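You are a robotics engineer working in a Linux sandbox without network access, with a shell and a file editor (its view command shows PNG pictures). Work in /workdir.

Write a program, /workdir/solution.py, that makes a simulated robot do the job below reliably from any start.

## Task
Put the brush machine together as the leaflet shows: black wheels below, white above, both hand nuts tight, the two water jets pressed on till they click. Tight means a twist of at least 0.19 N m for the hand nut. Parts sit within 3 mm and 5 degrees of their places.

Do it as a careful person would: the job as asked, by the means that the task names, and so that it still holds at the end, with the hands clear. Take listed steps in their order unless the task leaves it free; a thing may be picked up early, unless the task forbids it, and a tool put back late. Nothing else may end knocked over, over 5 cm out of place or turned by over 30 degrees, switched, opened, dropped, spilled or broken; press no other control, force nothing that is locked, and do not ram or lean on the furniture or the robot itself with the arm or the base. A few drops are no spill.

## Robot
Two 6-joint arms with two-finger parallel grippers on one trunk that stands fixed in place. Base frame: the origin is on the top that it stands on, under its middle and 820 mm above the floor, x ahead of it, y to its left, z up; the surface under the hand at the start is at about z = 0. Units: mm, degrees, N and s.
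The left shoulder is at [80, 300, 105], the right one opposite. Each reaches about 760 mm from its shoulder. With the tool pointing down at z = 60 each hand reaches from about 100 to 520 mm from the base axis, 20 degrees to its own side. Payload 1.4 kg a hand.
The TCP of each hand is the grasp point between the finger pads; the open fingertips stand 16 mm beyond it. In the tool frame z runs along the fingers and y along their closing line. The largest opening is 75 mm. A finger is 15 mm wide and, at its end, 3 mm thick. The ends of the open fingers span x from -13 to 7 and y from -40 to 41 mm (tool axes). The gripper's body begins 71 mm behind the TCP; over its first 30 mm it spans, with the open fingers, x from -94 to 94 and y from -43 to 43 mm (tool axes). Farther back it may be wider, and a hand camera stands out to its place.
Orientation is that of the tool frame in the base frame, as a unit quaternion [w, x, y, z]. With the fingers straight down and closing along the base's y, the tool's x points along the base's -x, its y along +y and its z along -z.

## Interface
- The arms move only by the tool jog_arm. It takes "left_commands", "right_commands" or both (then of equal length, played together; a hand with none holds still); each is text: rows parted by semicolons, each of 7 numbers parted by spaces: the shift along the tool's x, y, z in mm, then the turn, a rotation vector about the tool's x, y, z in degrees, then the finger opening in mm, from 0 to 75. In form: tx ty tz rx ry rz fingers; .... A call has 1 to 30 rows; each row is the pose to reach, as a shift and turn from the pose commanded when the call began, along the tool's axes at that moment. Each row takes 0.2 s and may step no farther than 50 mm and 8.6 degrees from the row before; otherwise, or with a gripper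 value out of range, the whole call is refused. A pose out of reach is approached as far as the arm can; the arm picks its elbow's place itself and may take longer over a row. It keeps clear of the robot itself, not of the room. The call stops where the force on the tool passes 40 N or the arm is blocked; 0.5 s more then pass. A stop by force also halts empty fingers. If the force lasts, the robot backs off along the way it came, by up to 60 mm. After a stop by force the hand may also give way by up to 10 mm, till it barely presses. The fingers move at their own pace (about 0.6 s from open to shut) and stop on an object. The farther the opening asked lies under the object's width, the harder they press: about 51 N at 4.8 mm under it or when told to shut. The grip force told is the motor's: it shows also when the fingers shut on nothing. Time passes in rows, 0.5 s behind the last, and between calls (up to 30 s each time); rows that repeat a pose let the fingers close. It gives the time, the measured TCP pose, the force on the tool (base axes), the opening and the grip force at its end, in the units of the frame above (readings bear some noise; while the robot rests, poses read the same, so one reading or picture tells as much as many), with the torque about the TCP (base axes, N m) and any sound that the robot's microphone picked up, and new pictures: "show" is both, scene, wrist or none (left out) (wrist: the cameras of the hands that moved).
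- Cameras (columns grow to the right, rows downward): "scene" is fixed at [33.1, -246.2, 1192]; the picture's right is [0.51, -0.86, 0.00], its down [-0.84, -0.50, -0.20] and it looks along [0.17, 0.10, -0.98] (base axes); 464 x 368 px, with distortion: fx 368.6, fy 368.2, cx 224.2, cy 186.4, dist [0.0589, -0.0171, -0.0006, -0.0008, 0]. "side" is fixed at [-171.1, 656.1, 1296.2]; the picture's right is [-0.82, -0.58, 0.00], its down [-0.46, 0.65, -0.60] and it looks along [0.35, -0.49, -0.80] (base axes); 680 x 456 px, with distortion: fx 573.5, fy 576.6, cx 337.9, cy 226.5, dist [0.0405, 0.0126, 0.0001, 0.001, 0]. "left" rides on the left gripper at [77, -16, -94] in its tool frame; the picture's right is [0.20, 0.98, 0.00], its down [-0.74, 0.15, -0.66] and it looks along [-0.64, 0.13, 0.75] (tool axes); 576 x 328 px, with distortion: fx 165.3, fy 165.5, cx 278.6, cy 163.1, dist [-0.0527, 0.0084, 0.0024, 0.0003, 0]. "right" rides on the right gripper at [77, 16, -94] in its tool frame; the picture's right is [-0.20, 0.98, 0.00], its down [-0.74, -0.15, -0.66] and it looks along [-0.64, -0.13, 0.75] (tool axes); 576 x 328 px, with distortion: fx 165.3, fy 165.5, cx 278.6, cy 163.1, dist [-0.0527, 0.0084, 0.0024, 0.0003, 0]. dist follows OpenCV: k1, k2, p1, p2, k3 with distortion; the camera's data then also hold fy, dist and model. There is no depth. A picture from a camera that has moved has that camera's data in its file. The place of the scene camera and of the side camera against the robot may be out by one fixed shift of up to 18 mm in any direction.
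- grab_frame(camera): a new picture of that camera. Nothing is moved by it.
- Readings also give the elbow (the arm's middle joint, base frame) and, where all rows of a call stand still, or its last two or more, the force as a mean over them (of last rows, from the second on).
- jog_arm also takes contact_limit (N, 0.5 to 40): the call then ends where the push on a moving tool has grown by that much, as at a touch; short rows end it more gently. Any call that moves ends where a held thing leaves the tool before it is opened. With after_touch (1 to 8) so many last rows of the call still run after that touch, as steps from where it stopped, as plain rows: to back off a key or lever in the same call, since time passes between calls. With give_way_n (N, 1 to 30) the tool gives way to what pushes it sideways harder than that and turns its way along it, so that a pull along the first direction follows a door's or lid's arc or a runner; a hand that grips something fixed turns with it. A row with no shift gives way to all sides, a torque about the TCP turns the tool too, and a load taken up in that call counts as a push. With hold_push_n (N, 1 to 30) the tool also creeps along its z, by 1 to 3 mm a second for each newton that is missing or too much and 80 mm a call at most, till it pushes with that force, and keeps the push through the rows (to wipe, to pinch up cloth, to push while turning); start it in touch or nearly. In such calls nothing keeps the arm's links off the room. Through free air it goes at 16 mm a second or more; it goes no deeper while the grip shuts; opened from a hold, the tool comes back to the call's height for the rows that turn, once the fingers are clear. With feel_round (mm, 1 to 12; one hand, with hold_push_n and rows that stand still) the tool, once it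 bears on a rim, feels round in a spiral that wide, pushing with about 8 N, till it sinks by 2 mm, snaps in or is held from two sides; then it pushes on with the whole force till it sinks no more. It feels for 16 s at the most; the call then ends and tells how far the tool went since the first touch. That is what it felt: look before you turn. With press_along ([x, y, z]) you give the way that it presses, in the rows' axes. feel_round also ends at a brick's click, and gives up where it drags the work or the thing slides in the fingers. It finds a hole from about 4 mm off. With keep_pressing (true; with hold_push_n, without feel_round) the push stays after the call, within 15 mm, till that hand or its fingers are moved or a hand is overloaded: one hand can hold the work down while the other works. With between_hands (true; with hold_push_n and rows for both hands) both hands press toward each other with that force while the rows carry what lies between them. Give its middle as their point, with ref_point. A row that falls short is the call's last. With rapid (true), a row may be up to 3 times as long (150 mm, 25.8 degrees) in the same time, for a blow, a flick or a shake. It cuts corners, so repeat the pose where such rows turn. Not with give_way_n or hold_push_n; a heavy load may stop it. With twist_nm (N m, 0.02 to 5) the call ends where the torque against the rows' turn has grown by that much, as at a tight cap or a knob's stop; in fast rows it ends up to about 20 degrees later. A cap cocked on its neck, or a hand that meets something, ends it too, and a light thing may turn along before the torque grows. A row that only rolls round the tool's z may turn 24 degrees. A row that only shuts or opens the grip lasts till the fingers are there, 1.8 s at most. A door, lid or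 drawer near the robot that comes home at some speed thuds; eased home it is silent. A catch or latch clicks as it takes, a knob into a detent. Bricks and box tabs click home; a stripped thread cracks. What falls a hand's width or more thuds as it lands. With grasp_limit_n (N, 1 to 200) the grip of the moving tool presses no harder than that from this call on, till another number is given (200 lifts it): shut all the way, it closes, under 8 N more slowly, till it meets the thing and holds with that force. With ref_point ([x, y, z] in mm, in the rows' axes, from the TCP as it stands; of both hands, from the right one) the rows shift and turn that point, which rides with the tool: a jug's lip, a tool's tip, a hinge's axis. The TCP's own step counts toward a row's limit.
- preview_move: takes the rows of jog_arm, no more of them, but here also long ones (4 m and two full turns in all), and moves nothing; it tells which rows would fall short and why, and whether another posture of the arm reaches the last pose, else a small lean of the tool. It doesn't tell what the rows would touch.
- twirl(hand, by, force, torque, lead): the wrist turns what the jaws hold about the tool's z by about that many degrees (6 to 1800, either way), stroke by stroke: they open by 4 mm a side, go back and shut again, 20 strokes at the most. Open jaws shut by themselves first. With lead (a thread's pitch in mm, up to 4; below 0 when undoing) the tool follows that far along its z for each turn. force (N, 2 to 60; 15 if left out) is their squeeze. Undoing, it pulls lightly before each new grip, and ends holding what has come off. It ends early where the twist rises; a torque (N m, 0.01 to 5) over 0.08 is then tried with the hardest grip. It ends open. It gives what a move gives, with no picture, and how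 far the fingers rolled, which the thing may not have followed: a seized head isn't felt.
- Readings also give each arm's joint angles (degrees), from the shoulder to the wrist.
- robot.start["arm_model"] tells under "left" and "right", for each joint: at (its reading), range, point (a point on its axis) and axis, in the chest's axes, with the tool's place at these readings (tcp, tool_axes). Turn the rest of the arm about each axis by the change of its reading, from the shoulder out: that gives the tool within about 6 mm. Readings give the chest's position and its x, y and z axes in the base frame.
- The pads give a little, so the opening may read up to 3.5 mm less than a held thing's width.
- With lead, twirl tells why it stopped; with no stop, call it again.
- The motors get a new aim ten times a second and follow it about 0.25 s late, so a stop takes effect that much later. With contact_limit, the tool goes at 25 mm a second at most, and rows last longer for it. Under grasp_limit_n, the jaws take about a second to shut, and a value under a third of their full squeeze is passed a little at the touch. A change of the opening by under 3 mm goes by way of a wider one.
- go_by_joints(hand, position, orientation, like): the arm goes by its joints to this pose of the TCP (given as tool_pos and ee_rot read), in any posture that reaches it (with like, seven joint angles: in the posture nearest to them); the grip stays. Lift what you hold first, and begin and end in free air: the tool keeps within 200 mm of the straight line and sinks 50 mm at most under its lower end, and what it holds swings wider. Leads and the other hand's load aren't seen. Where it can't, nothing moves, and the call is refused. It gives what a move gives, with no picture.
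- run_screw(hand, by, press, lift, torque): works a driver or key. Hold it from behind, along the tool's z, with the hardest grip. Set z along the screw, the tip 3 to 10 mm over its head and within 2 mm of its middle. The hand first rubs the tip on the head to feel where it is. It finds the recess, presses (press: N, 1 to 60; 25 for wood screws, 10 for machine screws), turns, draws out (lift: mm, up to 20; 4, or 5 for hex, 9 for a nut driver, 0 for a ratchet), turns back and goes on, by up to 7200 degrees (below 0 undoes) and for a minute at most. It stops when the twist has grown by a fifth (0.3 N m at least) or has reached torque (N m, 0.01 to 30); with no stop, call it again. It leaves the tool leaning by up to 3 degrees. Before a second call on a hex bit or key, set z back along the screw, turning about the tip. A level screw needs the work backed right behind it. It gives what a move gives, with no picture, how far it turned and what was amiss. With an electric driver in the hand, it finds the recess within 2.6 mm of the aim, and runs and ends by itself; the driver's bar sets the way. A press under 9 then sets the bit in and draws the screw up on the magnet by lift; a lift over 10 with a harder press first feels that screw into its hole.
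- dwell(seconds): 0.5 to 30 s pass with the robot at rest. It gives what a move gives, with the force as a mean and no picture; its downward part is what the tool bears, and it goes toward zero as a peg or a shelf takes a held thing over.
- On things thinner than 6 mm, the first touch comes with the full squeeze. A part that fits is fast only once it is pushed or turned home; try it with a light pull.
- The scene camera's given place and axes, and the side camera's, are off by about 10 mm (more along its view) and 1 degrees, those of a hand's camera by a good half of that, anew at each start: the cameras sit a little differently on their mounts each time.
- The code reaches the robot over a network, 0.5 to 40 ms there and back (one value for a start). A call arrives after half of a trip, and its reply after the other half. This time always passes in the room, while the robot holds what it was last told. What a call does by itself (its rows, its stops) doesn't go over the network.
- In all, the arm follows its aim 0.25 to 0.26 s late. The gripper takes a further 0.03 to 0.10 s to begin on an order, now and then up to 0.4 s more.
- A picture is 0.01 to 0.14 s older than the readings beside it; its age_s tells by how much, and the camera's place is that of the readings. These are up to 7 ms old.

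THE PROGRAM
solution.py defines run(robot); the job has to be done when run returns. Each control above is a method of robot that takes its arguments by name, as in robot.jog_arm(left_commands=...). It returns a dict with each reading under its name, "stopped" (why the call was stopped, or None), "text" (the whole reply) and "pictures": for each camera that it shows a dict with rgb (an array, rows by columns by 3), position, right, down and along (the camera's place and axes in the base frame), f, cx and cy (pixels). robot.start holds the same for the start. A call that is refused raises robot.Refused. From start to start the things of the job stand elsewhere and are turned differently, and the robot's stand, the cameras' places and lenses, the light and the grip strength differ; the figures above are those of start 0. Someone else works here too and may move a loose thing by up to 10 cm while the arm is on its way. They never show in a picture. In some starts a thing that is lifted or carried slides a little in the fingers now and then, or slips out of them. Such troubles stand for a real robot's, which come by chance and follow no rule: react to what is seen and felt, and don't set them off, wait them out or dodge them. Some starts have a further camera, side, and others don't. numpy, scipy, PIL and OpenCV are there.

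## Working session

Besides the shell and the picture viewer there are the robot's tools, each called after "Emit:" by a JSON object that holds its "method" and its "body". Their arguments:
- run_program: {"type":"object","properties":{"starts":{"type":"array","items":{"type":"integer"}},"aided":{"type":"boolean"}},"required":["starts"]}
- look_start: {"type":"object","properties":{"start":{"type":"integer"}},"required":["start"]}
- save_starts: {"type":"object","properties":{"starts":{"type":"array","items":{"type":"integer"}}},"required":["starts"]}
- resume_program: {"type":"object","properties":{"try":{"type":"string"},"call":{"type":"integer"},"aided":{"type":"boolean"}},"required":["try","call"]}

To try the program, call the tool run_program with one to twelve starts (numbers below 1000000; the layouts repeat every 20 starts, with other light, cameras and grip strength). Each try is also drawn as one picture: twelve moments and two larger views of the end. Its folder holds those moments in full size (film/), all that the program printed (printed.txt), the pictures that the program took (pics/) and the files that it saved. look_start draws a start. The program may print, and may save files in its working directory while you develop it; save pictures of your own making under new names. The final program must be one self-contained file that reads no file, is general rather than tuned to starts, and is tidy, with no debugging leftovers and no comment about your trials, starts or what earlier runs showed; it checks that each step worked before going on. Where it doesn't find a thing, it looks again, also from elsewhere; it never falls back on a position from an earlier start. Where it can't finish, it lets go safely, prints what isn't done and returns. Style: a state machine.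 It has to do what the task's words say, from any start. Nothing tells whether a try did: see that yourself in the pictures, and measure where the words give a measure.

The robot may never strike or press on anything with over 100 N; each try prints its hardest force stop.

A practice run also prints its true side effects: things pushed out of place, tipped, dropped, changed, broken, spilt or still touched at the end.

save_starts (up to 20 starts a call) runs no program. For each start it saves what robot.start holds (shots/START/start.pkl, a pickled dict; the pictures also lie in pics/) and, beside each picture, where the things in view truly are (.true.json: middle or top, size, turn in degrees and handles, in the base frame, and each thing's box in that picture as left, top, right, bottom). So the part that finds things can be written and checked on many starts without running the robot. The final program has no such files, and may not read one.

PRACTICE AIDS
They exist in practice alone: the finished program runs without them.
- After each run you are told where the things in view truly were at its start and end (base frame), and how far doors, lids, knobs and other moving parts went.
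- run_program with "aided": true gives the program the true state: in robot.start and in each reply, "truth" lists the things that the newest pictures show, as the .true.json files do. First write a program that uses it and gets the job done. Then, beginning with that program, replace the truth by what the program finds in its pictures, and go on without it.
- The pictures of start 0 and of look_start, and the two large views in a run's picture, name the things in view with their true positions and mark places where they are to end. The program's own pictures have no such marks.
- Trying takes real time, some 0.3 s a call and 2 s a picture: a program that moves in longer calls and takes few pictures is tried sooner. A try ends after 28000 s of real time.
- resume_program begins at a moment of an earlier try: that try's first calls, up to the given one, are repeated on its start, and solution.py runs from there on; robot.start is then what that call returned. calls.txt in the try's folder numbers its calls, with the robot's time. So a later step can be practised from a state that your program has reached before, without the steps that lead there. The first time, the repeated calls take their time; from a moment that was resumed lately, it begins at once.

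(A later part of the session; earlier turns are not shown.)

View /workdir/tmp/v.png

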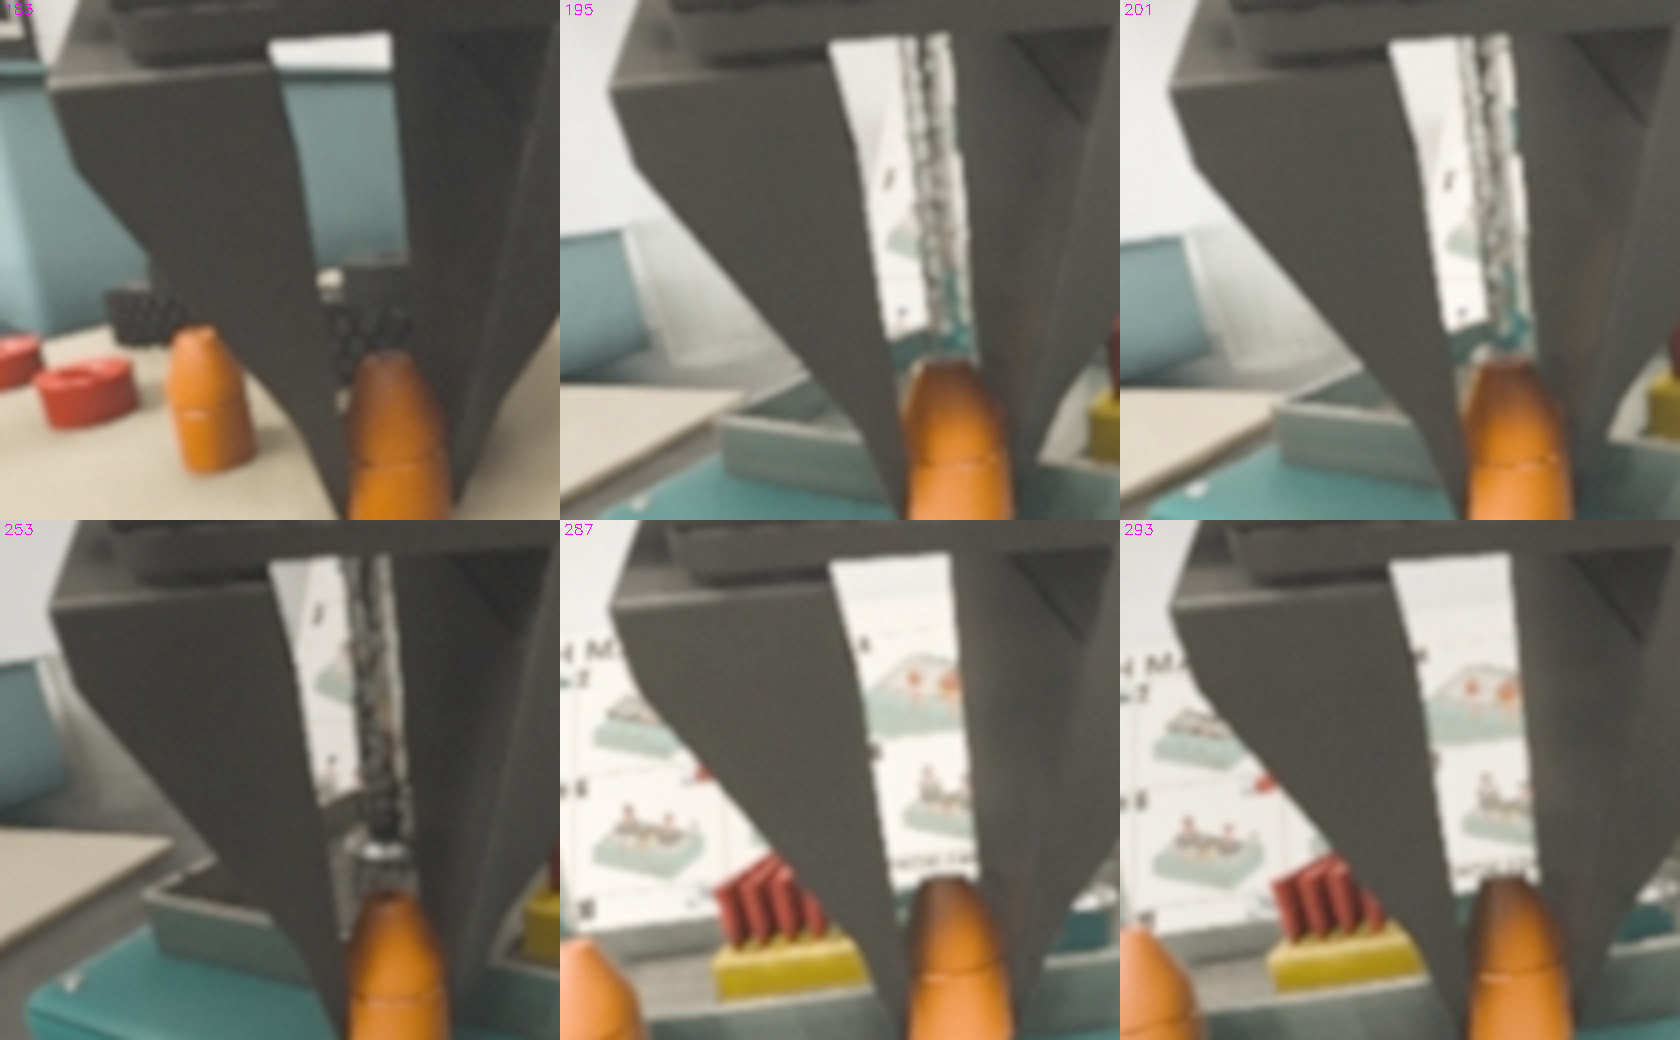

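```bash
cd /workdir && ls && ls old && wc -l src/*.py && cp -r src old/src_010 && cat src/a_head.py src/b_vision.py
```

```text
armerr.py
armerr2.py
ba0.py
ba_dims.py
bin.py
build.sh
calls.py
colours.py
dev.py
devlayer.py
dim1.py
dim2.py
dim3.py
e5.py
e6.py
e7.py
e8.py
ed.py
exp1.py
exp2.py
exp3.py
exp4.py
fake.py
fit_fingers.py
fr1.py
fr2.py
fr3.py
fr4.py
fr5.py
fr6.py
full.py
g1.py
g2.py
g3.py
held1.py
held2.py
held3.py
held_data.py
held_lib.py
init_cams.py
jr.py
kin.py
models.py
off.py
offl.py
old
pics
reach.py
reach2.py
replay.py
runs
sc.py
shots
show_cams.py
slides.py
solution.py
sr.py
src
start0
stiff.py
t.sh
t1.py
t_vis.py
tmp
tools.py
tr.sh
b_vision.py
src_006
src_007
src_008
src_009
  117 src/a_head.py
  335 src/b_vision.py
  146 src/c_shapes.py
   86 src/d_belief.py
  273 src/e_arm.py
  280 src/f_world.py
  128 src/g_plan.py
  232 src/h_hand.py
  289 src/i_job.py
 1886 total
import contextlib
import itertools
from collections import namedtuple
from enum import Enum, auto
from functools import cached_property

import cv2
import numpy as np
from scipy.linalg import block_diag
from scipy.spatial import ConvexHull
from scipy.spatial.transform import Rotation

# ---------------------------------------------------------------------------
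# Poses (4 x 4 matrices; mm and degrees)
# ---------------------------------------------------------------------------


def pose(shift=(0, 0, 0), turn=(0, 0, 0)):
    """The pose with this origin, turned by this rotation vector."""
    matrix = np.eye(4)
    matrix[:3, :3] = cv2.Rodrigues(np.radians(np.array(turn, float)))[0]
    matrix[:3, 3] = shift
    return matrix


def inverse(matrix):
    result = np.eye(4)
    result[:3, :3] = matrix[:3, :3].T
    result[:3, 3] = -matrix[:3, :3].T @ matrix[:3, 3]
    return result


def apply(matrix, points):
    return np.asarray(points, float) @ matrix[:3, :3].T + matrix[:3, 3]


def from_axes(origin, axes):
    matrix = pose(origin)
    matrix[:3, :3] = Rotation.from_matrix(np.array(axes, float).T).as_matrix()
    return matrix


def turn_of(matrix):
    return np.degrees(cv2.Rodrigues(np.ascontiguousarray(matrix[:3, :3]))[0][:, 0])


def yaw_of(matrix):
    return np.degrees(np.arctan2(matrix[1, 0] - matrix[0, 1], matrix[0, 0] + matrix[1, 1]))


def tilt_of(matrix):
    return np.degrees(np.arccos(np.clip(matrix[2, 2], -1, 1)))


def upright(position=(0, 0, 0), yaw=0.0):
    return pose(position, (0, 0, yaw))


def leaning(position, yaw, pitch):
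    """A tool pose that closes level, its fingers swung from straight down toward the yaw by the pitch."""
    return upright(position, yaw) @ pose(turn=(0, 180 - pitch, 0))


def heading(tool):
    """The yaw of a tool pose, as leaning counts it."""
    return yaw_of(tool @ pose(turn=(0, 180, 0)))


def nudged(matrix, step):
    """The pose shifted by step[:3] and turned about its origin by step[3:], in the outer axes."""
    result = pose(turn=step[3:6]) @ matrix
    result[:3, 3] = matrix[:3, 3] + step[:3]
    return result


def shifted(matrix, x=0.0, y=0.0, z=0.0):
    return pose((x, y, z)) @ matrix


def gap(target, source):
    """The step that nudges source onto target."""
    return np.concatenate([target[:3, 3] - source[:3, 3], turn_of(target @ inverse(source))])


def lever(offset):
    """Turns a small step about one point into the same step about a point at this offset from it."""
    x, y, z = np.radians(offset)
    matrix = np.eye(6)
    matrix[:3, 3:] = ((0, z, -y), (-z, 0, x), (y, -x, 0))
    return matrix


def step_axes(matrix):
    """Turns a step given in the pose's own axes into the outer axes."""
    return np.kron(np.eye(2), matrix[:3, :3])


def norm(vector):
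    return float(np.linalg.norm(vector))


def wrap(angle, period=360.0):
    return (angle + period / 2) % period - period / 2


def spread(*sigmas):
    return np.diag(np.square(np.array(sigmas, float)))


def grid(*axes):
    return np.stack(np.meshgrid(*axes, indexing="ij"), -1).reshape(-1, len(axes)).astype(float)


def span(half, step):
    return np.arange(-int(half / step), int(half / step) + 1) * float(step)


# ---------------------------------------------------------------------------
# Seeing: shapes made of convex bodies, fitted to the edges in a picture
# ---------------------------------------------------------------------------

# What falls off across a body's outline, as weights on red, green and blue.
CONTRAST = {
    "teal": (-1.0, 0.5, 0.5),
    "red": (0.9, -0.9, 0.0),
    "yellow": (0.5, 0.3, -0.8),
    "orange": (0.7, 0.0, -0.7),
    "blue": (-0.8, 0.0, 0.8),
    "dark": (-0.33, -0.34, -0.33),
    "light": (0.33, 0.34, 0.33),
    "any": (0.0, 0.0, 0.0),
}


class Body:
    """The hull of some points, grown by a rounding radius. With no contrast it shows no outline."""

    def __init__(self, points, contrast=None, weight=1.0, rounding=0.0, solid=True):
        self.points = np.array(points, float)
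        self.contrast, self.weight, self.rounding, self.solid = contrast, weight, rounding, solid
        self.centre = self.points.mean(0)
        self.radius = np.linalg.norm(self.points - self.centre, axis=1).max() + rounding

    @cached_property
    def planes(self):
        return np.unique(ConvexHull(self.points).equations.round(5), axis=0)

    def distance(self, points):
        """How far each point lies outside the body, at the least."""
        return (points @ self.planes[:, :3].T + self.planes[:, 3]).max(1) - self.rounding

    def filling(self, spacing):
        """The body's corners and a lattice of points inside it."""
        bounds = zip(self.points.min(0) - self.rounding, self.points.max(0) + self.rounding)
        lattice = grid(*(np.linspace(low, high, int((high - low) / spacing) + 2) for low, high in bounds))
        return np.vstack([self.points, lattice[self.distance(lattice) < 0.5]])

    def hides(self, eye, points, margin):
        """Which points lie behind the body, or within the margin of its shadow."""
        hidden = np.zeros(len(points), bool)
        if not self.solid:
            return hidden
        rays, offset = points - eye, self.centre - eye
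        along = np.clip(rays @ offset / (rays ** 2).sum(1), 0, 1)
        near = np.linalg.norm(rays * along[:, None] - offset, axis=1) < self.radius + margin
        if not near.any():
            return hidden
        rate = rays[near] @ self.planes[:, :3].T + 1e-9
        depth = self.planes[:, :3] @ eye + self.planes[:, 3] - self.rounding
        for grow in (-0.4 - self.rounding / 2, margin):
            cross = (grow - depth) / rate
            enter = np.where(rate < 0, cross, 0).max(1)
            leave = np.where(rate > 0, cross, np.inf).min(1)
            hidden[near] |= (enter < leave) & ((enter if grow < 0 else leave) < 1)
        return hidden


class View:
    """A picture and its lens. Points are given in the camera's own axes."""

    def __init__(self, picture):
        self.rgb = np.asarray(picture["rgb"], np.float32)
        self.size = np.array(self.rgb.shape[1::-1])
        self.focal = np.array([picture["f"], picture.get("fy", picture["f"])], float)
        self.centre = np.array([picture["cx"], picture["cy"]], float)
        self.dist = np.array(picture.get("dist", np.zeros(5)), float)
        self.widest = 2 * ((self.size / 2 / self.focal) ** 2).sum()
        self.stated = from_axes(picture["position"], [picture[axis] for axis in ("right", "down", "along")])
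        self.slopes = {}

    def pixels(self, points):
        flat = np.clip(points[..., :2] / np.maximum(points[..., 2:], 1e-3), -4, 4)
        x, y = flat[..., 0], flat[..., 1]
        k1, k2, p1, p2, k3 = self.dist
        square = x * x + y * y
        capped = np.minimum(square, self.widest)
        scale = 1 + capped * (k1 + capped * (k2 + capped * k3))
        bent = np.stack([x * scale + 2 * p1 * x * y + p2 * (square + 2 * x * x),
                         y * scale + 2 * p2 * x * y + p1 * (square + 2 * y * y)], -1)
        return bent * self.focal + self.centre

    def holds(self, pixels, border=3):
        return ((pixels >= border) & (pixels <= self.size - 1 - border)).all(-1)

    @staticmethod
    def read(image, pixels, how=cv2.INTER_LINEAR):
        where = pixels.astype(np.float32)
        return cv2.remap(image, where[..., 0], where[..., 1], how, borderMode=cv2.BORDER_REPLICATE)

    @cached_property
    def hues(self):
        """Each pixel's red over green, green over blue, and brightness, against the picture's white."""
        smooth = cv2.GaussianBlur(self.rgb, (0, 0), 1)
        grey = smooth.mean(2)
        colour = (smooth + 1) / smooth[grey >= np.percentile(grey, 88)].mean(0)
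        return np.dstack([-np.diff(colour, axis=2) / colour.sum(2, keepdims=True), colour.mean(2)])

    def tint(self, colour):
        """How like the colour (its hues and their tolerances) each pixel is, from 0 to 1."""
        hues, tolerances = colour
        return np.exp(-0.5 * (((self.hues - hues) / tolerances) ** 4).sum(2)).astype(np.float32)

    def uncovered(self, scene):
        """A mask of the pixels that none of the scene's (shape, pose) pairs covers."""
        mask = np.ones(self.rgb.shape[:2], np.uint8)
        for shape, placed in scene:
            for body in shape:
                corners = self.pixels(apply(placed, body.points)).astype(np.int32)
                cv2.fillConvexPoly(mask, cv2.convexHull(corners), 0)
        return cv2.erode(mask, np.ones((5, 5), np.uint8))

    def edge_strength(self, pixels, normals, contrast, blur):
        """How sharply the given contrast falls off along the normals, against the local brightness."""
        if blur not in self.slopes:
            smooth = cv2.GaussianBlur(self.rgb, (0, 0), blur)
            light = cv2.GaussianBlur(self.rgb.mean(2), (0, 0), 6)[..., None] + 50
            gain = np.float32(np.hypot(blur, 1.0) * 2.5 / 8) / light
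            self.slopes[blur] = [cv2.Sobel(smooth, -1, *axis) * gain for axis in ((1, 0), (0, 1))]
        how = cv2.INTER_CUBIC if blur <= 1 else cv2.INTER_LINEAR
        right, down = (self.read(slope, pixels, how) for slope in self.slopes[blur])
        across = right * normals[..., :1] + down * normals[..., 1:]
        along = down * normals[..., :1] - right * normals[..., 1:]
        signed = -(across * contrast).sum(-1) - 0.5 * np.abs((along * contrast).sum(-1))
        unsigned = (np.linalg.norm(across, axis=-1) - 0.5 * np.linalg.norm(along, axis=-1)) / 2
        return np.maximum(np.where(contrast.any(-1), signed, unsigned), 0)


Outline = namedtuple("Outline", "points outward contrast weight body")


def joined(outlines):
    return Outline(*(np.concatenate(column) for column in zip(*outlines)))


def body_outline(view, body, placed, spacing):
    """Evenly spaced points on the body's silhouette, and the way out from each, in its own axes."""
    seen = apply(placed, body.points)
    front = np.flatnonzero(seen[:, 2] > 15)
    if len(front) < 3:
        return np.zeros((0, 3)), np.zeros((0, 3))
    flat = seen[front, :2] / seen[front, 2:]
    rim = cv2.convexHull(flat.astype(np.float32), returnPoints=False)[:, 0]
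    start, end = front[rim], front[np.roll(rim, -1)]
    lengths = np.linalg.norm(view.pixels(seen[end]) - view.pixels(seen[start]), axis=1) + 1e-6
    count = max(int(lengths.sum() / spacing), 10)
    place = np.interp((np.arange(count) + 0.5) * lengths.sum() / count,
                      np.r_[0, np.cumsum(lengths)], np.arange(len(rim) + 1))
    start, end, part = start[place.astype(int)], end[place.astype(int)], place % 1
    part = part * seen[start, 2] / (part * seen[start, 2] + (1 - part) * seen[end, 2])
    side = body.points[end] - body.points[start]
    points = body.points[start] + part[:, None] * side
    outward = np.cross(side, points - inverse(placed)[:3, 3])
    outward /= np.linalg.norm(outward, axis=1, keepdims=True) + 1e-9
    outward *= np.sign(((points - body.centre) * outward).sum(1, keepdims=True))
    return points + body.rounding * outward, outward


def hidden_by(scene, points, margin=1.5):
    """Which points (camera axes) are hidden by any of the scene's (shape, pose) pairs."""
    hidden = np.zeros(len(points), bool)
    for shape, placed in scene:
        back = inverse(placed)
        local = apply(back, points)
        for body in shape:
            hidden |= body.hides(back[:3, 3], local, margin)
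    return hidden


def outline(view, shape, placed, scene=(), spacing=3.0, whole=False):
    """The visible edges of a shape; with whole, also those that fall outside the picture."""
    eye, found = inverse(placed)[:3, 3], []
    for number, body in enumerate(shape):
        if body.contrast:
            points, outward = body_outline(view, body, placed, spacing)
            free = np.ones(len(points), bool)
            for other in shape:
                if other is not body and other.contrast == body.contrast != "any" and body.solid:
                    free &= ~other.hides(eye, eye + 3 * (points + outward - eye), 0)
            ones = np.ones(free.sum())
            found.append((points[free], outward[free], np.outer(ones, CONTRAST[body.contrast]),
                          ones * body.weight, np.full(len(ones), number)))
    edges = joined(found)
    seen = apply(placed, edges.points)
    keep = (seen[:, 2] > 15) & (whole | view.holds(view.pixels(seen)))
    if keep.any():
        keep[keep] = ~hidden_by([(shape, placed), *scene], seen[keep])
    return Outline(*(column[keep] for column in edges))


def outlines(view, pairs, scene, spacing=3.0):
    """The outline of each (shape, pose) pair, as far as the others and the scene leave it in sight."""
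    return [outline(view, *pair, [*pairs[:n], *pairs[n + 1:], *scene], spacing) for n, pair in enumerate(pairs)]


def edge_pixels(view, edges, placed):
    """Pixels and outward normals of the edges, for one pose or a stack of poses."""
    axes, origin = np.swapaxes(placed[..., :3, :3], -1, -2), placed[..., None, :3, 3]
    seen = edges.points @ axes + origin
    pixels = view.pixels(seen)
    along = view.pixels(seen + 0.1 * np.cross(edges.outward @ axes, seen / np.maximum(seen[..., 2:], 1))) - pixels
    normals = np.stack([-along[..., 1], along[..., 0]], -1)
    return pixels, normals / (np.linalg.norm(normals, axis=-1, keepdims=True) + 1e-9)


def edge_slopes(view, edges, placed, normals):
    """How many pixels each edge point moves along its normal for a small step of its shape."""
    seen = apply(placed, edges.points)
    moved = view.pixels(seen + 0.01 * np.eye(3)[:, None]) - view.pixels(seen)
    slope = (moved * normals).sum(-1).T / 0.01
    return np.hstack([slope, np.radians(np.cross(seen - placed[:3, 3], slope))])


def likeness(strength):
    return strength / (strength + 0.08)


def agreement(edges, weight, hits):
    """The share of hits among the edges that fix the shape along its x, or along its y, whichever is less."""
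    overall = ((hits * weight).sum(-1) / (weight.sum(-1) + 1e-9))[..., None]
    facing = edges.outward[:, :2] ** 2
    return (((hits * weight) @ facing + 2 * overall) / (weight @ facing + 2)).min(-1)


def score_poses(view, edges, poses, blur, mask=None):
    """For each pose, how well the edges lie on the picture's own, from 0 to 1."""
    scores = []
    for chunk in np.array_split(poses, 1 + len(poses) // 200):
        pixels, normals = edge_pixels(view, edges, chunk)
        weight = edges.weight * view.holds(pixels)
        if mask is not None:
            weight = weight * view.read(mask, pixels, cv2.INTER_NEAREST)
        match = likeness(view.edge_strength(pixels, normals, edges.contrast, blur))
        total = agreement(edges, weight, match) * weight.sum(1) + (match * weight).sum(1)
        scores.append(total / (2 * weight.sum(1) + 0.3 * edges.weight.sum()))
    return np.concatenate(scores)


def best_step(view, edges, placed, covariance):
    """The step within the covariance that lays the edges best, searched along the ways that show most."""
    slopes = edge_slopes(view, edges, placed, edge_pixels(view, edges, placed)[1])
    root = np.linalg.cholesky(covariance)
    _, shows, ways = np.linalg.svd(slopes @ root / np.sqrt(len(slopes)), full_matrices=False)
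    pitch = max(1.5, np.prod(np.maximum(6 * shows[:3], 1.5)) ** (1 / 3) / 17)
    amounts = grid(*(span(3 * pixels, pitch) / pixels for pixels in shows[:3]))
    steps = amounts @ ways[:3] @ root.T
    scores = score_poses(view, edges, np.array([nudged(placed, step) for step in steps]), 2.5 if pitch > 2 else 1.5)
    return steps[(scores * (1 - 0.02 * (amounts ** 2).sum(1))).argmax()]


def match_edges(view, edges, placed, reach):
    """For each edge point: its normal, the way to the best edge near it, and that edge's likeness."""
    pixels, normals = edge_pixels(view, edges, placed)
    steps = np.arange(-np.ceil(4 * reach) - 2, np.ceil(4 * reach) + 3) / 2
    strength = view.edge_strength(pixels[:, None] + steps[:, None] * normals[:, None], normals[:, None],
                                  edges.contrast[:, None], 0.6 if reach < 2.5 else 1.0)
    before, middle, after = strength[:, :-2], strength[:, 1:-1], strength[:, 2:]
    peaks = likeness(middle) * ((middle >= before) & (middle > after))
    best = np.arange(len(pixels)), (peaks * np.exp(-0.5 * (steps[1:-1] / reach) ** 2)).argmax(1)
    bend = np.minimum(before[best] - 2 * middle[best] + after[best], -1e-9)
    way = steps[1:-1][best[1]] + 0.25 * np.clip((before[best] - after[best]) / bend, -1, 1)
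    return normals, way, peaks[best]


Fit = namedtuple("Fit", "steps covariance support counts")


def fit(view, pairs, covariance, scene=(), reaches=(4, 3, 2, 1.5, 1, 1)):
    """Find a step for each (shape, pose) pair, within their joint covariance, that suits the picture.

    Each outline may also seem a fraction of a pixel too fat or thin. Its support tells which share
    of it has an edge under it in the end, its count how much of it is in sight.
    """
    number, size = len(pairs), len(covariance)
    prior = block_diag(np.linalg.inv(covariance), np.eye(number) / 0.3 ** 2)
    values, information = np.zeros(size + number), prior
    support, counts = np.zeros(number), np.zeros(number)
    for turn, reach in enumerate(reaches):
        moved = [(shape, nudged(placed, values[6 * n:6 * n + 6])) for n, (shape, placed) in enumerate(pairs)]
        if turn % 2 == 0:
            in_sight = outlines(view, moved, scene)
        rows = []
        for n, edges in enumerate(in_sight):
            counts[n] = edges.weight.sum()
            if counts[n]:
                normals, way, match = match_edges(view, edges, moved[n][1], reach)
                slope = np.zeros((len(way), len(values)))
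                slope[:, 6 * n:6 * n + 6] = edge_slopes(view, edges, moved[n][1], normals)
                slope[:, size + n] = 1
                miss = way - values[size + n]
                support[n] = agreement(edges, edges.weight, np.minimum(match / 0.4, 1) * (np.abs(miss) < 1.2))
                rows.append((slope, miss, edges.weight * match))
        if not rows:
            break
        slope, miss, weight = (np.concatenate(column) for column in zip(*rows))
        step = np.zeros(len(values))
        for _ in range(5):
            trust = weight / (1 + ((miss - slope @ step) / (0.7 * reach)) ** 2) ** 2 / (1.5 * reach)
            information = prior + slope.T @ (slope * trust[:, None])
            step = np.linalg.solve(information, slope.T @ (trust * miss) - prior @ values)
        values = values + step
    return Fit(values[:size], np.linalg.inv(information)[:size, :size], support, counts)


def candidates(view, camera, kind, spots, mask):
    """Upright poses on the given spots at which the picture shows the kind's colour and outline, best first."""
    back, tint = inverse(camera), view.tint(kind.colour)
    yaw_step = np.clip(600 / kind.reach, 4, 20)
    yaws = span(kind.symmetry / 2, yaw_step) if kind.symmetry else [0]
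    tinted = []
    for yaw in yaws:
        probes = apply(upright(yaw=yaw), np.vstack([kind.probes, kind.surroundings]))
        pixels = view.pixels(apply(back, spots[:, None] + probes))
        shown = view.holds(pixels) * view.read(mask, pixels, cv2.INTER_NEAREST)
        inside, outside = np.split(view.read(tint, pixels) * shown, [len(kind.probes)], 1)
        inside = inside.sum(1) / np.maximum(shown[:, :len(kind.probes)].sum(1), 0.7 * len(kind.probes))
        tinted.append(np.c_[spots, np.full(len(spots), yaw), inside, inside - 0.5 * outside.mean(1)][inside > 0.4])
    tinted = np.vstack(tinted)
    tinted = tinted[np.argsort(-tinted[:, 5])[:3000]]
    tiles, tile_of = np.unique(np.c_[tinted[:, :2] // 70, tinted[:, 3] // 25], axis=0, return_inverse=True)
    scores = np.zeros(len(tinted))
    for tile in range(len(tiles)):
        members = np.flatnonzero(tile_of.ravel() == tile)
        poses = np.array([back @ upright(row[:3], row[3]) for row in tinted[members]])
        edges = outline(view, kind.shape, poses[0], spacing=2 + kind.reach / 25, whole=True)
        if len(edges.points):
            scores[members] = score_poses(view, edges, poses, 1.5, mask) * np.sqrt(tinted[members, 4])
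    while len(scores) and scores.max() > 0.12:
        best = tinted[scores.argmax()]
        yield upright(best[:3], best[3])
        scores[np.linalg.norm(tinted[:, :2] - best[:2], axis=1) < 15] = 0
```

```bash
cd /workdir && cat src/c_shapes.py src/d_belief.py
```

```text
# ---------------------------------------------------------------------------
# The machine, its parts and the hand. A part's origin is the middle of its underside, the
# machine's the middle of its deck; the machine's x points from its front to its back.
# ---------------------------------------------------------------------------

TABLE, BOARD = 0.0, 12.0
DECK_HEIGHT = 70.0
SHAFT_Y, COLLAR_TOP, THREAD_FOOT, SHAFT_TOP = 75.0, 20.0, 106.0, 131.0
THREAD_PITCH = 1.5
NIPPLE_X, NIPPLE_Y, NIPPLE_FOOT, NIPPLE_TOP = -76.0, 32.0, 8.0, 20.5
POST_X, POST_TOP = 74.0, 50.0
PAN_FLOOR, FENCE_TOP = 2.5, 12.5


def ring(radius, z, x=0.0, y=0.0, sides=32):
    angles = np.arange(sides) * 2 * np.pi / sides
    return np.c_[x + radius * np.cos(angles), y + radius * np.sin(angles), np.full(sides, float(z))]


def lathe(*profile, **where):
    """Points of a body of revolution through the (radius, z) pairs."""
    return np.vstack([ring(radius, z, **where) for radius, z in profile])


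def both(size, points=2):
    return np.linspace(-size, size, points)


def line(points, contrast, weight=1.0):
    """An outline that hides nothing."""
    return Body(points, contrast, weight, solid=False)


def machine_shape():
    bodies = [Body(grid(both(79.8, 8), both(132.7, 12), (-60.2, -7)), "teal", rounding=7)]
    for side in (1, -1):
        shaft, nipple = {"y": side * SHAFT_Y}, {"x": NIPPLE_X, "y": side * NIPPLE_Y}
        bodies += [
            Body(lathe((11.9, 0), (11.9, COLLAR_TOP - 1), (10.9, COLLAR_TOP), **shaft), "any", 0.5),
            Body(lathe((5.8, COLLAR_TOP), (5.8, THREAD_FOOT), **shaft), "any", 0.5),
            Body(lathe((4.4, THREAD_FOOT), (4.4, SHAFT_TOP - 1), (3.4, SHAFT_TOP), **shaft), "any"),
            Body(lathe((8.5, 0), (8.5, NIPPLE_FOOT), sides=6, **nipple), "orange", 1.5),
            Body(lathe((3.6, NIPPLE_FOOT), (3.6, NIPPLE_TOP - 0.8), (2.8, NIPPLE_TOP), **nipple), "orange", 1.5),
            Body(grid(POST_X + both(7.7), (side * 107.3, side * 124.5), (0, POST_TOP)), "any"),
        ]
    return bodies


def pan_shape():
    bodies = [line(grid(both(54.7), both(121.4, 13), (0, 17)), "any"),
              line(grid(both(52.3), both(119, 13), (17,)), "dark", 0.7),
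              line(grid(both(43.3), both(25), (FENCE_TOP,)), "light", 0.7),
              Body(grid(both(54), both(121), (0, PAN_FLOOR - 0.5)))]
    for side in (1, -1):
        bodies += [line(ring(11.5, PAN_FLOOR, y=side * SHAFT_Y), "any", 1.5),
                   Body(grid((side * 41, side * 42.8), both(24.5), (0, FENCE_TOP - 0.5))),
                   Body(grid(both(42.8), (side * 23, side * 24.5), (0, FENCE_TOP - 0.5))),
                   Body(grid((side * 52.7, side * 54.7), both(121.4), (0, 17))),
                   Body(grid(both(54.7), (side * 119.4, side * 121.4), (0, 17)))]
    return bodies


def wheel_shape(contrast):
    return [Body(lathe((37.9, 1.7), (37.9, 22.8)), contrast, 0.7), Body(lathe((18, 22.8), (18, 33.9))),
            line(ring(18, 34), "light"), line(ring(6.3, 34), "dark", 2)]


def nut_shape():
    bodies = [Body(lathe((17, 8.6), (17, 22.4), sides=12), "blue", 1.5)]
    for x, y, _ in ring(1, 0, sides=6):
        lobe = lathe((6.5, 8.6), (6.5, 22.4), x=13 * x, y=13 * y, sides=16)
        root = lathe((10, 8.6), (10, 22.4), x=4 * x, y=4 * y, sides=16)
        bodies.append(Body(np.vstack([lobe, root]), "blue", 1.5))
    return bodies + [Body(lathe((9, 0), (9, 8.6), sides=12))]


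def finger_shape(side):
    """A finger in tool axes, with its pad in the plane y = 0."""
    tip = [(3.6, 0, 15.2), (3.6, 2.3, 15.2), (1.1, 0, 16), (1.1, 1.8, 16), (-8.6, 0, 15.8), (-8.6, 1.8, 15.8)]
    kink = [(3.6, 0.9, -10.4), (3.6, 6.6, -10.4), (-29.3, 0, -10.4), (-19.6, 4, -10.4)]
    root = [(3.6, 4.5, -50), (3.6, 23.1, -50), (-60, 0, -49.2), (-60, 8, -49.2)]
    carriage = [(4, 4, -72), (4, 24, -72), (-80, 0, -72), (-80, 24, -72)]
    return [Body(np.multiply(points, (1, side, 1)), contrast, weight)
            for points, contrast, weight in ((tip + kink, "dark", 2), (kink + root, "dark", 1), (root + carriage, None, 1))]


FINGERS = {side: finger_shape(side) for side in (1, -1)}
FULL_OPENING = 75.0
PALM = [Body(grid((-90, 5), both(45), (-100, -65))), Body(lathe((35, -100), (35, -200), x=-44, sides=12))]
HEEL, TOE = np.array([6.0, 0, 16]), np.array([-11.0, 0, 16])     # the fingertip's corners; the heel is on the camera's side


class Kind:
    """What a sort of thing looks like, and how it is held.

    colour: hues and tolerances as in View.tint, to be found at the probes.
    symmetry: the turn after which it looks the same, 0 if it is round.
    width, grip_level, pitches: the fingers close across its y, their tips this far above its underside.
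    """

    def __init__(self, name, shape, colour, probes, symmetry=0, count=2, width=0, grip_level=0,
                 pitches=(32, 38, 44), weight=0.4):
        self.name, self.shape, self.colour, self.probes = name, shape, colour, probes
        self.symmetry, self.count = symmetry, count
        self.width, self.grip_level, self.pitches, self.weight = width, grip_level, pitches, weight
        self.opening = np.clip(width + 16, 34, FULL_OPENING)
        self.solids = [body for body in shape if body.solid]
        self.points = np.vstack([body.filling(14) for body in self.solids])
        self.height = self.points[:, 2].max()
        self.reach = np.linalg.norm(self.points[:, :2], axis=1).max()
        self.surroundings = ring(1, self.points[:, 2].min(), sides=8) * np.r_[1.5 * self.points[:, :2].max(0) + 10, 1]

    def aside(self, step):
        """How far sideways a small step takes it, at its ends if it is oblong."""
        return norm(step[:2]) + (self.symmetry == 180) * self.reach * np.radians(abs(wrap(step[5], 180)))


WHEEL_PROBES = np.vstack([ring(13, 34, sides=5), ring(29, 23, sides=8)])
MACHINE = Kind("machine base", machine_shape(), ((-0.17, 0.01, 0.45), (0.1, 0.07, 0.3)),
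               grid(both(65, 3), both(120, 4), (0,)), symmetry=180, count=1)
PAN = Kind("splash pan", pan_shape(), ((0.01, 0.03, 0.45), (0.04, 0.04, 0.2)),
           grid(both(38, 3), (-105, -45, 45, 105), (2,)), symmetry=180, count=1, width=51, grip_level=3, weight=3)
SOLE = Kind("sole brush", [Body(grid(both(37.5), both(20.3), (1.5, 18.5)), "yellow", rounding=1.5),
                           Body(grid(both(36.7), both(18.7), (10, 36)), "red", 0.5)],
            ((0.37, 0.05, 0.36), (0.16, 0.07, 0.22)), grid(both(28, 4), both(11), (36,)),
            symmetry=180, count=1, width=44, grip_level=9, pitches=(25, 32, 38))
JET = Kind("water jet", [Body(lathe((8.3, 0), (8.7, 18.7)), "orange", 1.5), Body(lathe((8.7, 18.7), (3.9, 30)), "any")],
           ((0.28, 0.22, 0.52), (0.12, 0.1, 0.28)), grid((0,), (0,), (6, 11, 16, 21)),
           width=18, grip_level=3, pitches=(22, 28, 34))
BLACK_WHEEL = Kind("black wheel", wheel_shape("dark"), ((0, 0.01, 0.22), (0.06, 0.06, 0.12)), WHEEL_PROBES,
                   width=36, grip_level=24, weight=0.6)
WHITE_WHEEL = Kind("white wheel", wheel_shape("any"), ((0.01, 0.015, 0.85), (0.035, 0.035, 0.25)), WHEEL_PROBES,
                   width=36, grip_level=24, weight=0.6)
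SPACER = Kind("spacer ring", [Body(lathe((12.9, 0.7), (12.9, 13.3)), "red", 1.5, 0.7), line(ring(7.8, 14), "dark", 0.5)],
              ((0.39, 0.06, 0.52), (0.17, 0.07, 0.28)), ring(11, 14, sides=8), width=28, grip_level=2)
DISC = Kind("clamp disc", [Body(lathe((23, 0), (23, 9))), line(ring(23, 9), "any"), line(ring(7.4, 9), "any", 0.5)],
            ((0.005, 0.01, 0.68), (0.025, 0.025, 0.28)), ring(15, 9, sides=8), width=46, grip_level=1)
NUT = Kind("hand nut", nut_shape(), ((-0.15, -0.21, 0.53), (0.09, 0.1, 0.28)), ring(11, 22, sides=8),
           symmetry=60, width=35, grip_level=4, pitches=(40, 36, 44))
GUARD = Kind("splash guard", [Body(grid(both(1.5), both(120, 13), (103.4, 115)), "dark"),
                              Body(grid(both(1.5), both(120, 13), (0, 103.4)), "blue")],
             ((-0.08, -0.03, 0.58), (0.055, 0.05, 0.25)), grid((0,), both(100, 6), (45, 85)),
             symmetry=180, count=1, width=6, grip_level=105, pitches=(-37,), weight=1)
PARTS = (PAN, SOLE, JET, BLACK_WHEEL, SPACER, WHITE_WHEEL, DISC, NUT, GUARD)


# ---------------------------------------------------------------------------
# Belief: one Kalman filter over the arms' errors and the places of cameras and things
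# ---------------------------------------------------------------------------


class Belief:
    def __init__(self):
        self.covariance = np.zeros((0, 0))
        self.members = []

    def enrol(self, member, sigmas):
        self.members.append(member)
        self.covariance = block_diag(self.covariance, spread(*sigmas))
        return slice(len(self.covariance) - len(sigmas), len(self.covariance))

    def blank(self):
        return np.zeros((6, len(self.covariance)))

    def carry(self, slot, rows, noise):
        """The slot's errors become these sums of the present errors, plus noise of this covariance."""
        change = np.eye(len(self.covariance))
        change[slot] = rows
        self.covariance = change @ self.covariance @ change.T
        self.covariance[slot, slot] += noise

    def expected(self, rows, noise):
        return rows @ self.covariance @ rows.T + noise

    def learn(self, rows, expected, found, left=None):
        """Take in that rows @ errors, expected within one covariance, was found with the other one left."""
        gain = np.linalg.solve(expected, rows @ self.covariance).T
        step = gain @ found
        for member in self.members:
            member.correct(step[member.slot])
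        if left is not None:
            self.covariance -= gain @ (expected - left) @ gain.T
            self.covariance = (self.covariance + self.covariance.T) / 2


class Thing:
    """Something with a pose in its parent's axes: those of an arm's tool, the machine or, with none, the room."""

    def __init__(self, belief, kind, pose, sigmas, parent=None):
        self.belief, self.kind, self.pose, self.parent = belief, kind, pose, parent
        self.slot = belief.enrol(self, sigmas)

    def correct(self, step):
        self.pose = nudged(self.pose, step)

    def place(self):
        return self.parent.place() @ self.pose if self.parent else self.pose

    def rows(self):
        """How the errors of the belief step this thing, in the room's axes."""
        rows = self.belief.blank()
        rows[:, self.slot] = np.eye(6)
        if self.parent:
            frame = self.parent.place()
            rows = step_axes(frame) @ rows + lever(frame[:3, :3] @ self.pose[:3, 3]) @ self.parent.rows()
        return rows

    def seen_from(self, other):
        """Its pose and rows in the other's axes."""
        mine, frame = self.place(), other.place()
        rows = self.rows() - lever(mine[:3, 3] - frame[:3, 3]) @ other.rows()
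        return inverse(frame) @ mine, step_axes(frame).T @ rows

    def hand_to(self, parent):
        self.pose, rows = self.seen_from(parent) if parent else (self.place(), self.rows())
        self.parent = parent
        self.belief.carry(self.slot, rows, 0)

    def play(self, sigmas, axes=None):
        """The covariance of a move by about so much along and about its own axes, or others given in the parent's."""
        axes = self.pose if axes is None else axes
        steps = lever(self.pose[:3, 3] - axes[:3, 3]) @ step_axes(axes)
        return steps @ spread(*sigmas) @ steps.T

    def loosen(self, sigmas, axes=None):
        self.belief.covariance[self.slot, self.slot] += self.play(sigmas, axes)

    def restart(self, pose, sigmas, parent=None):
        self.pose, self.parent = pose, parent
        self.belief.carry(self.slot, 0, spread(*sigmas))
```

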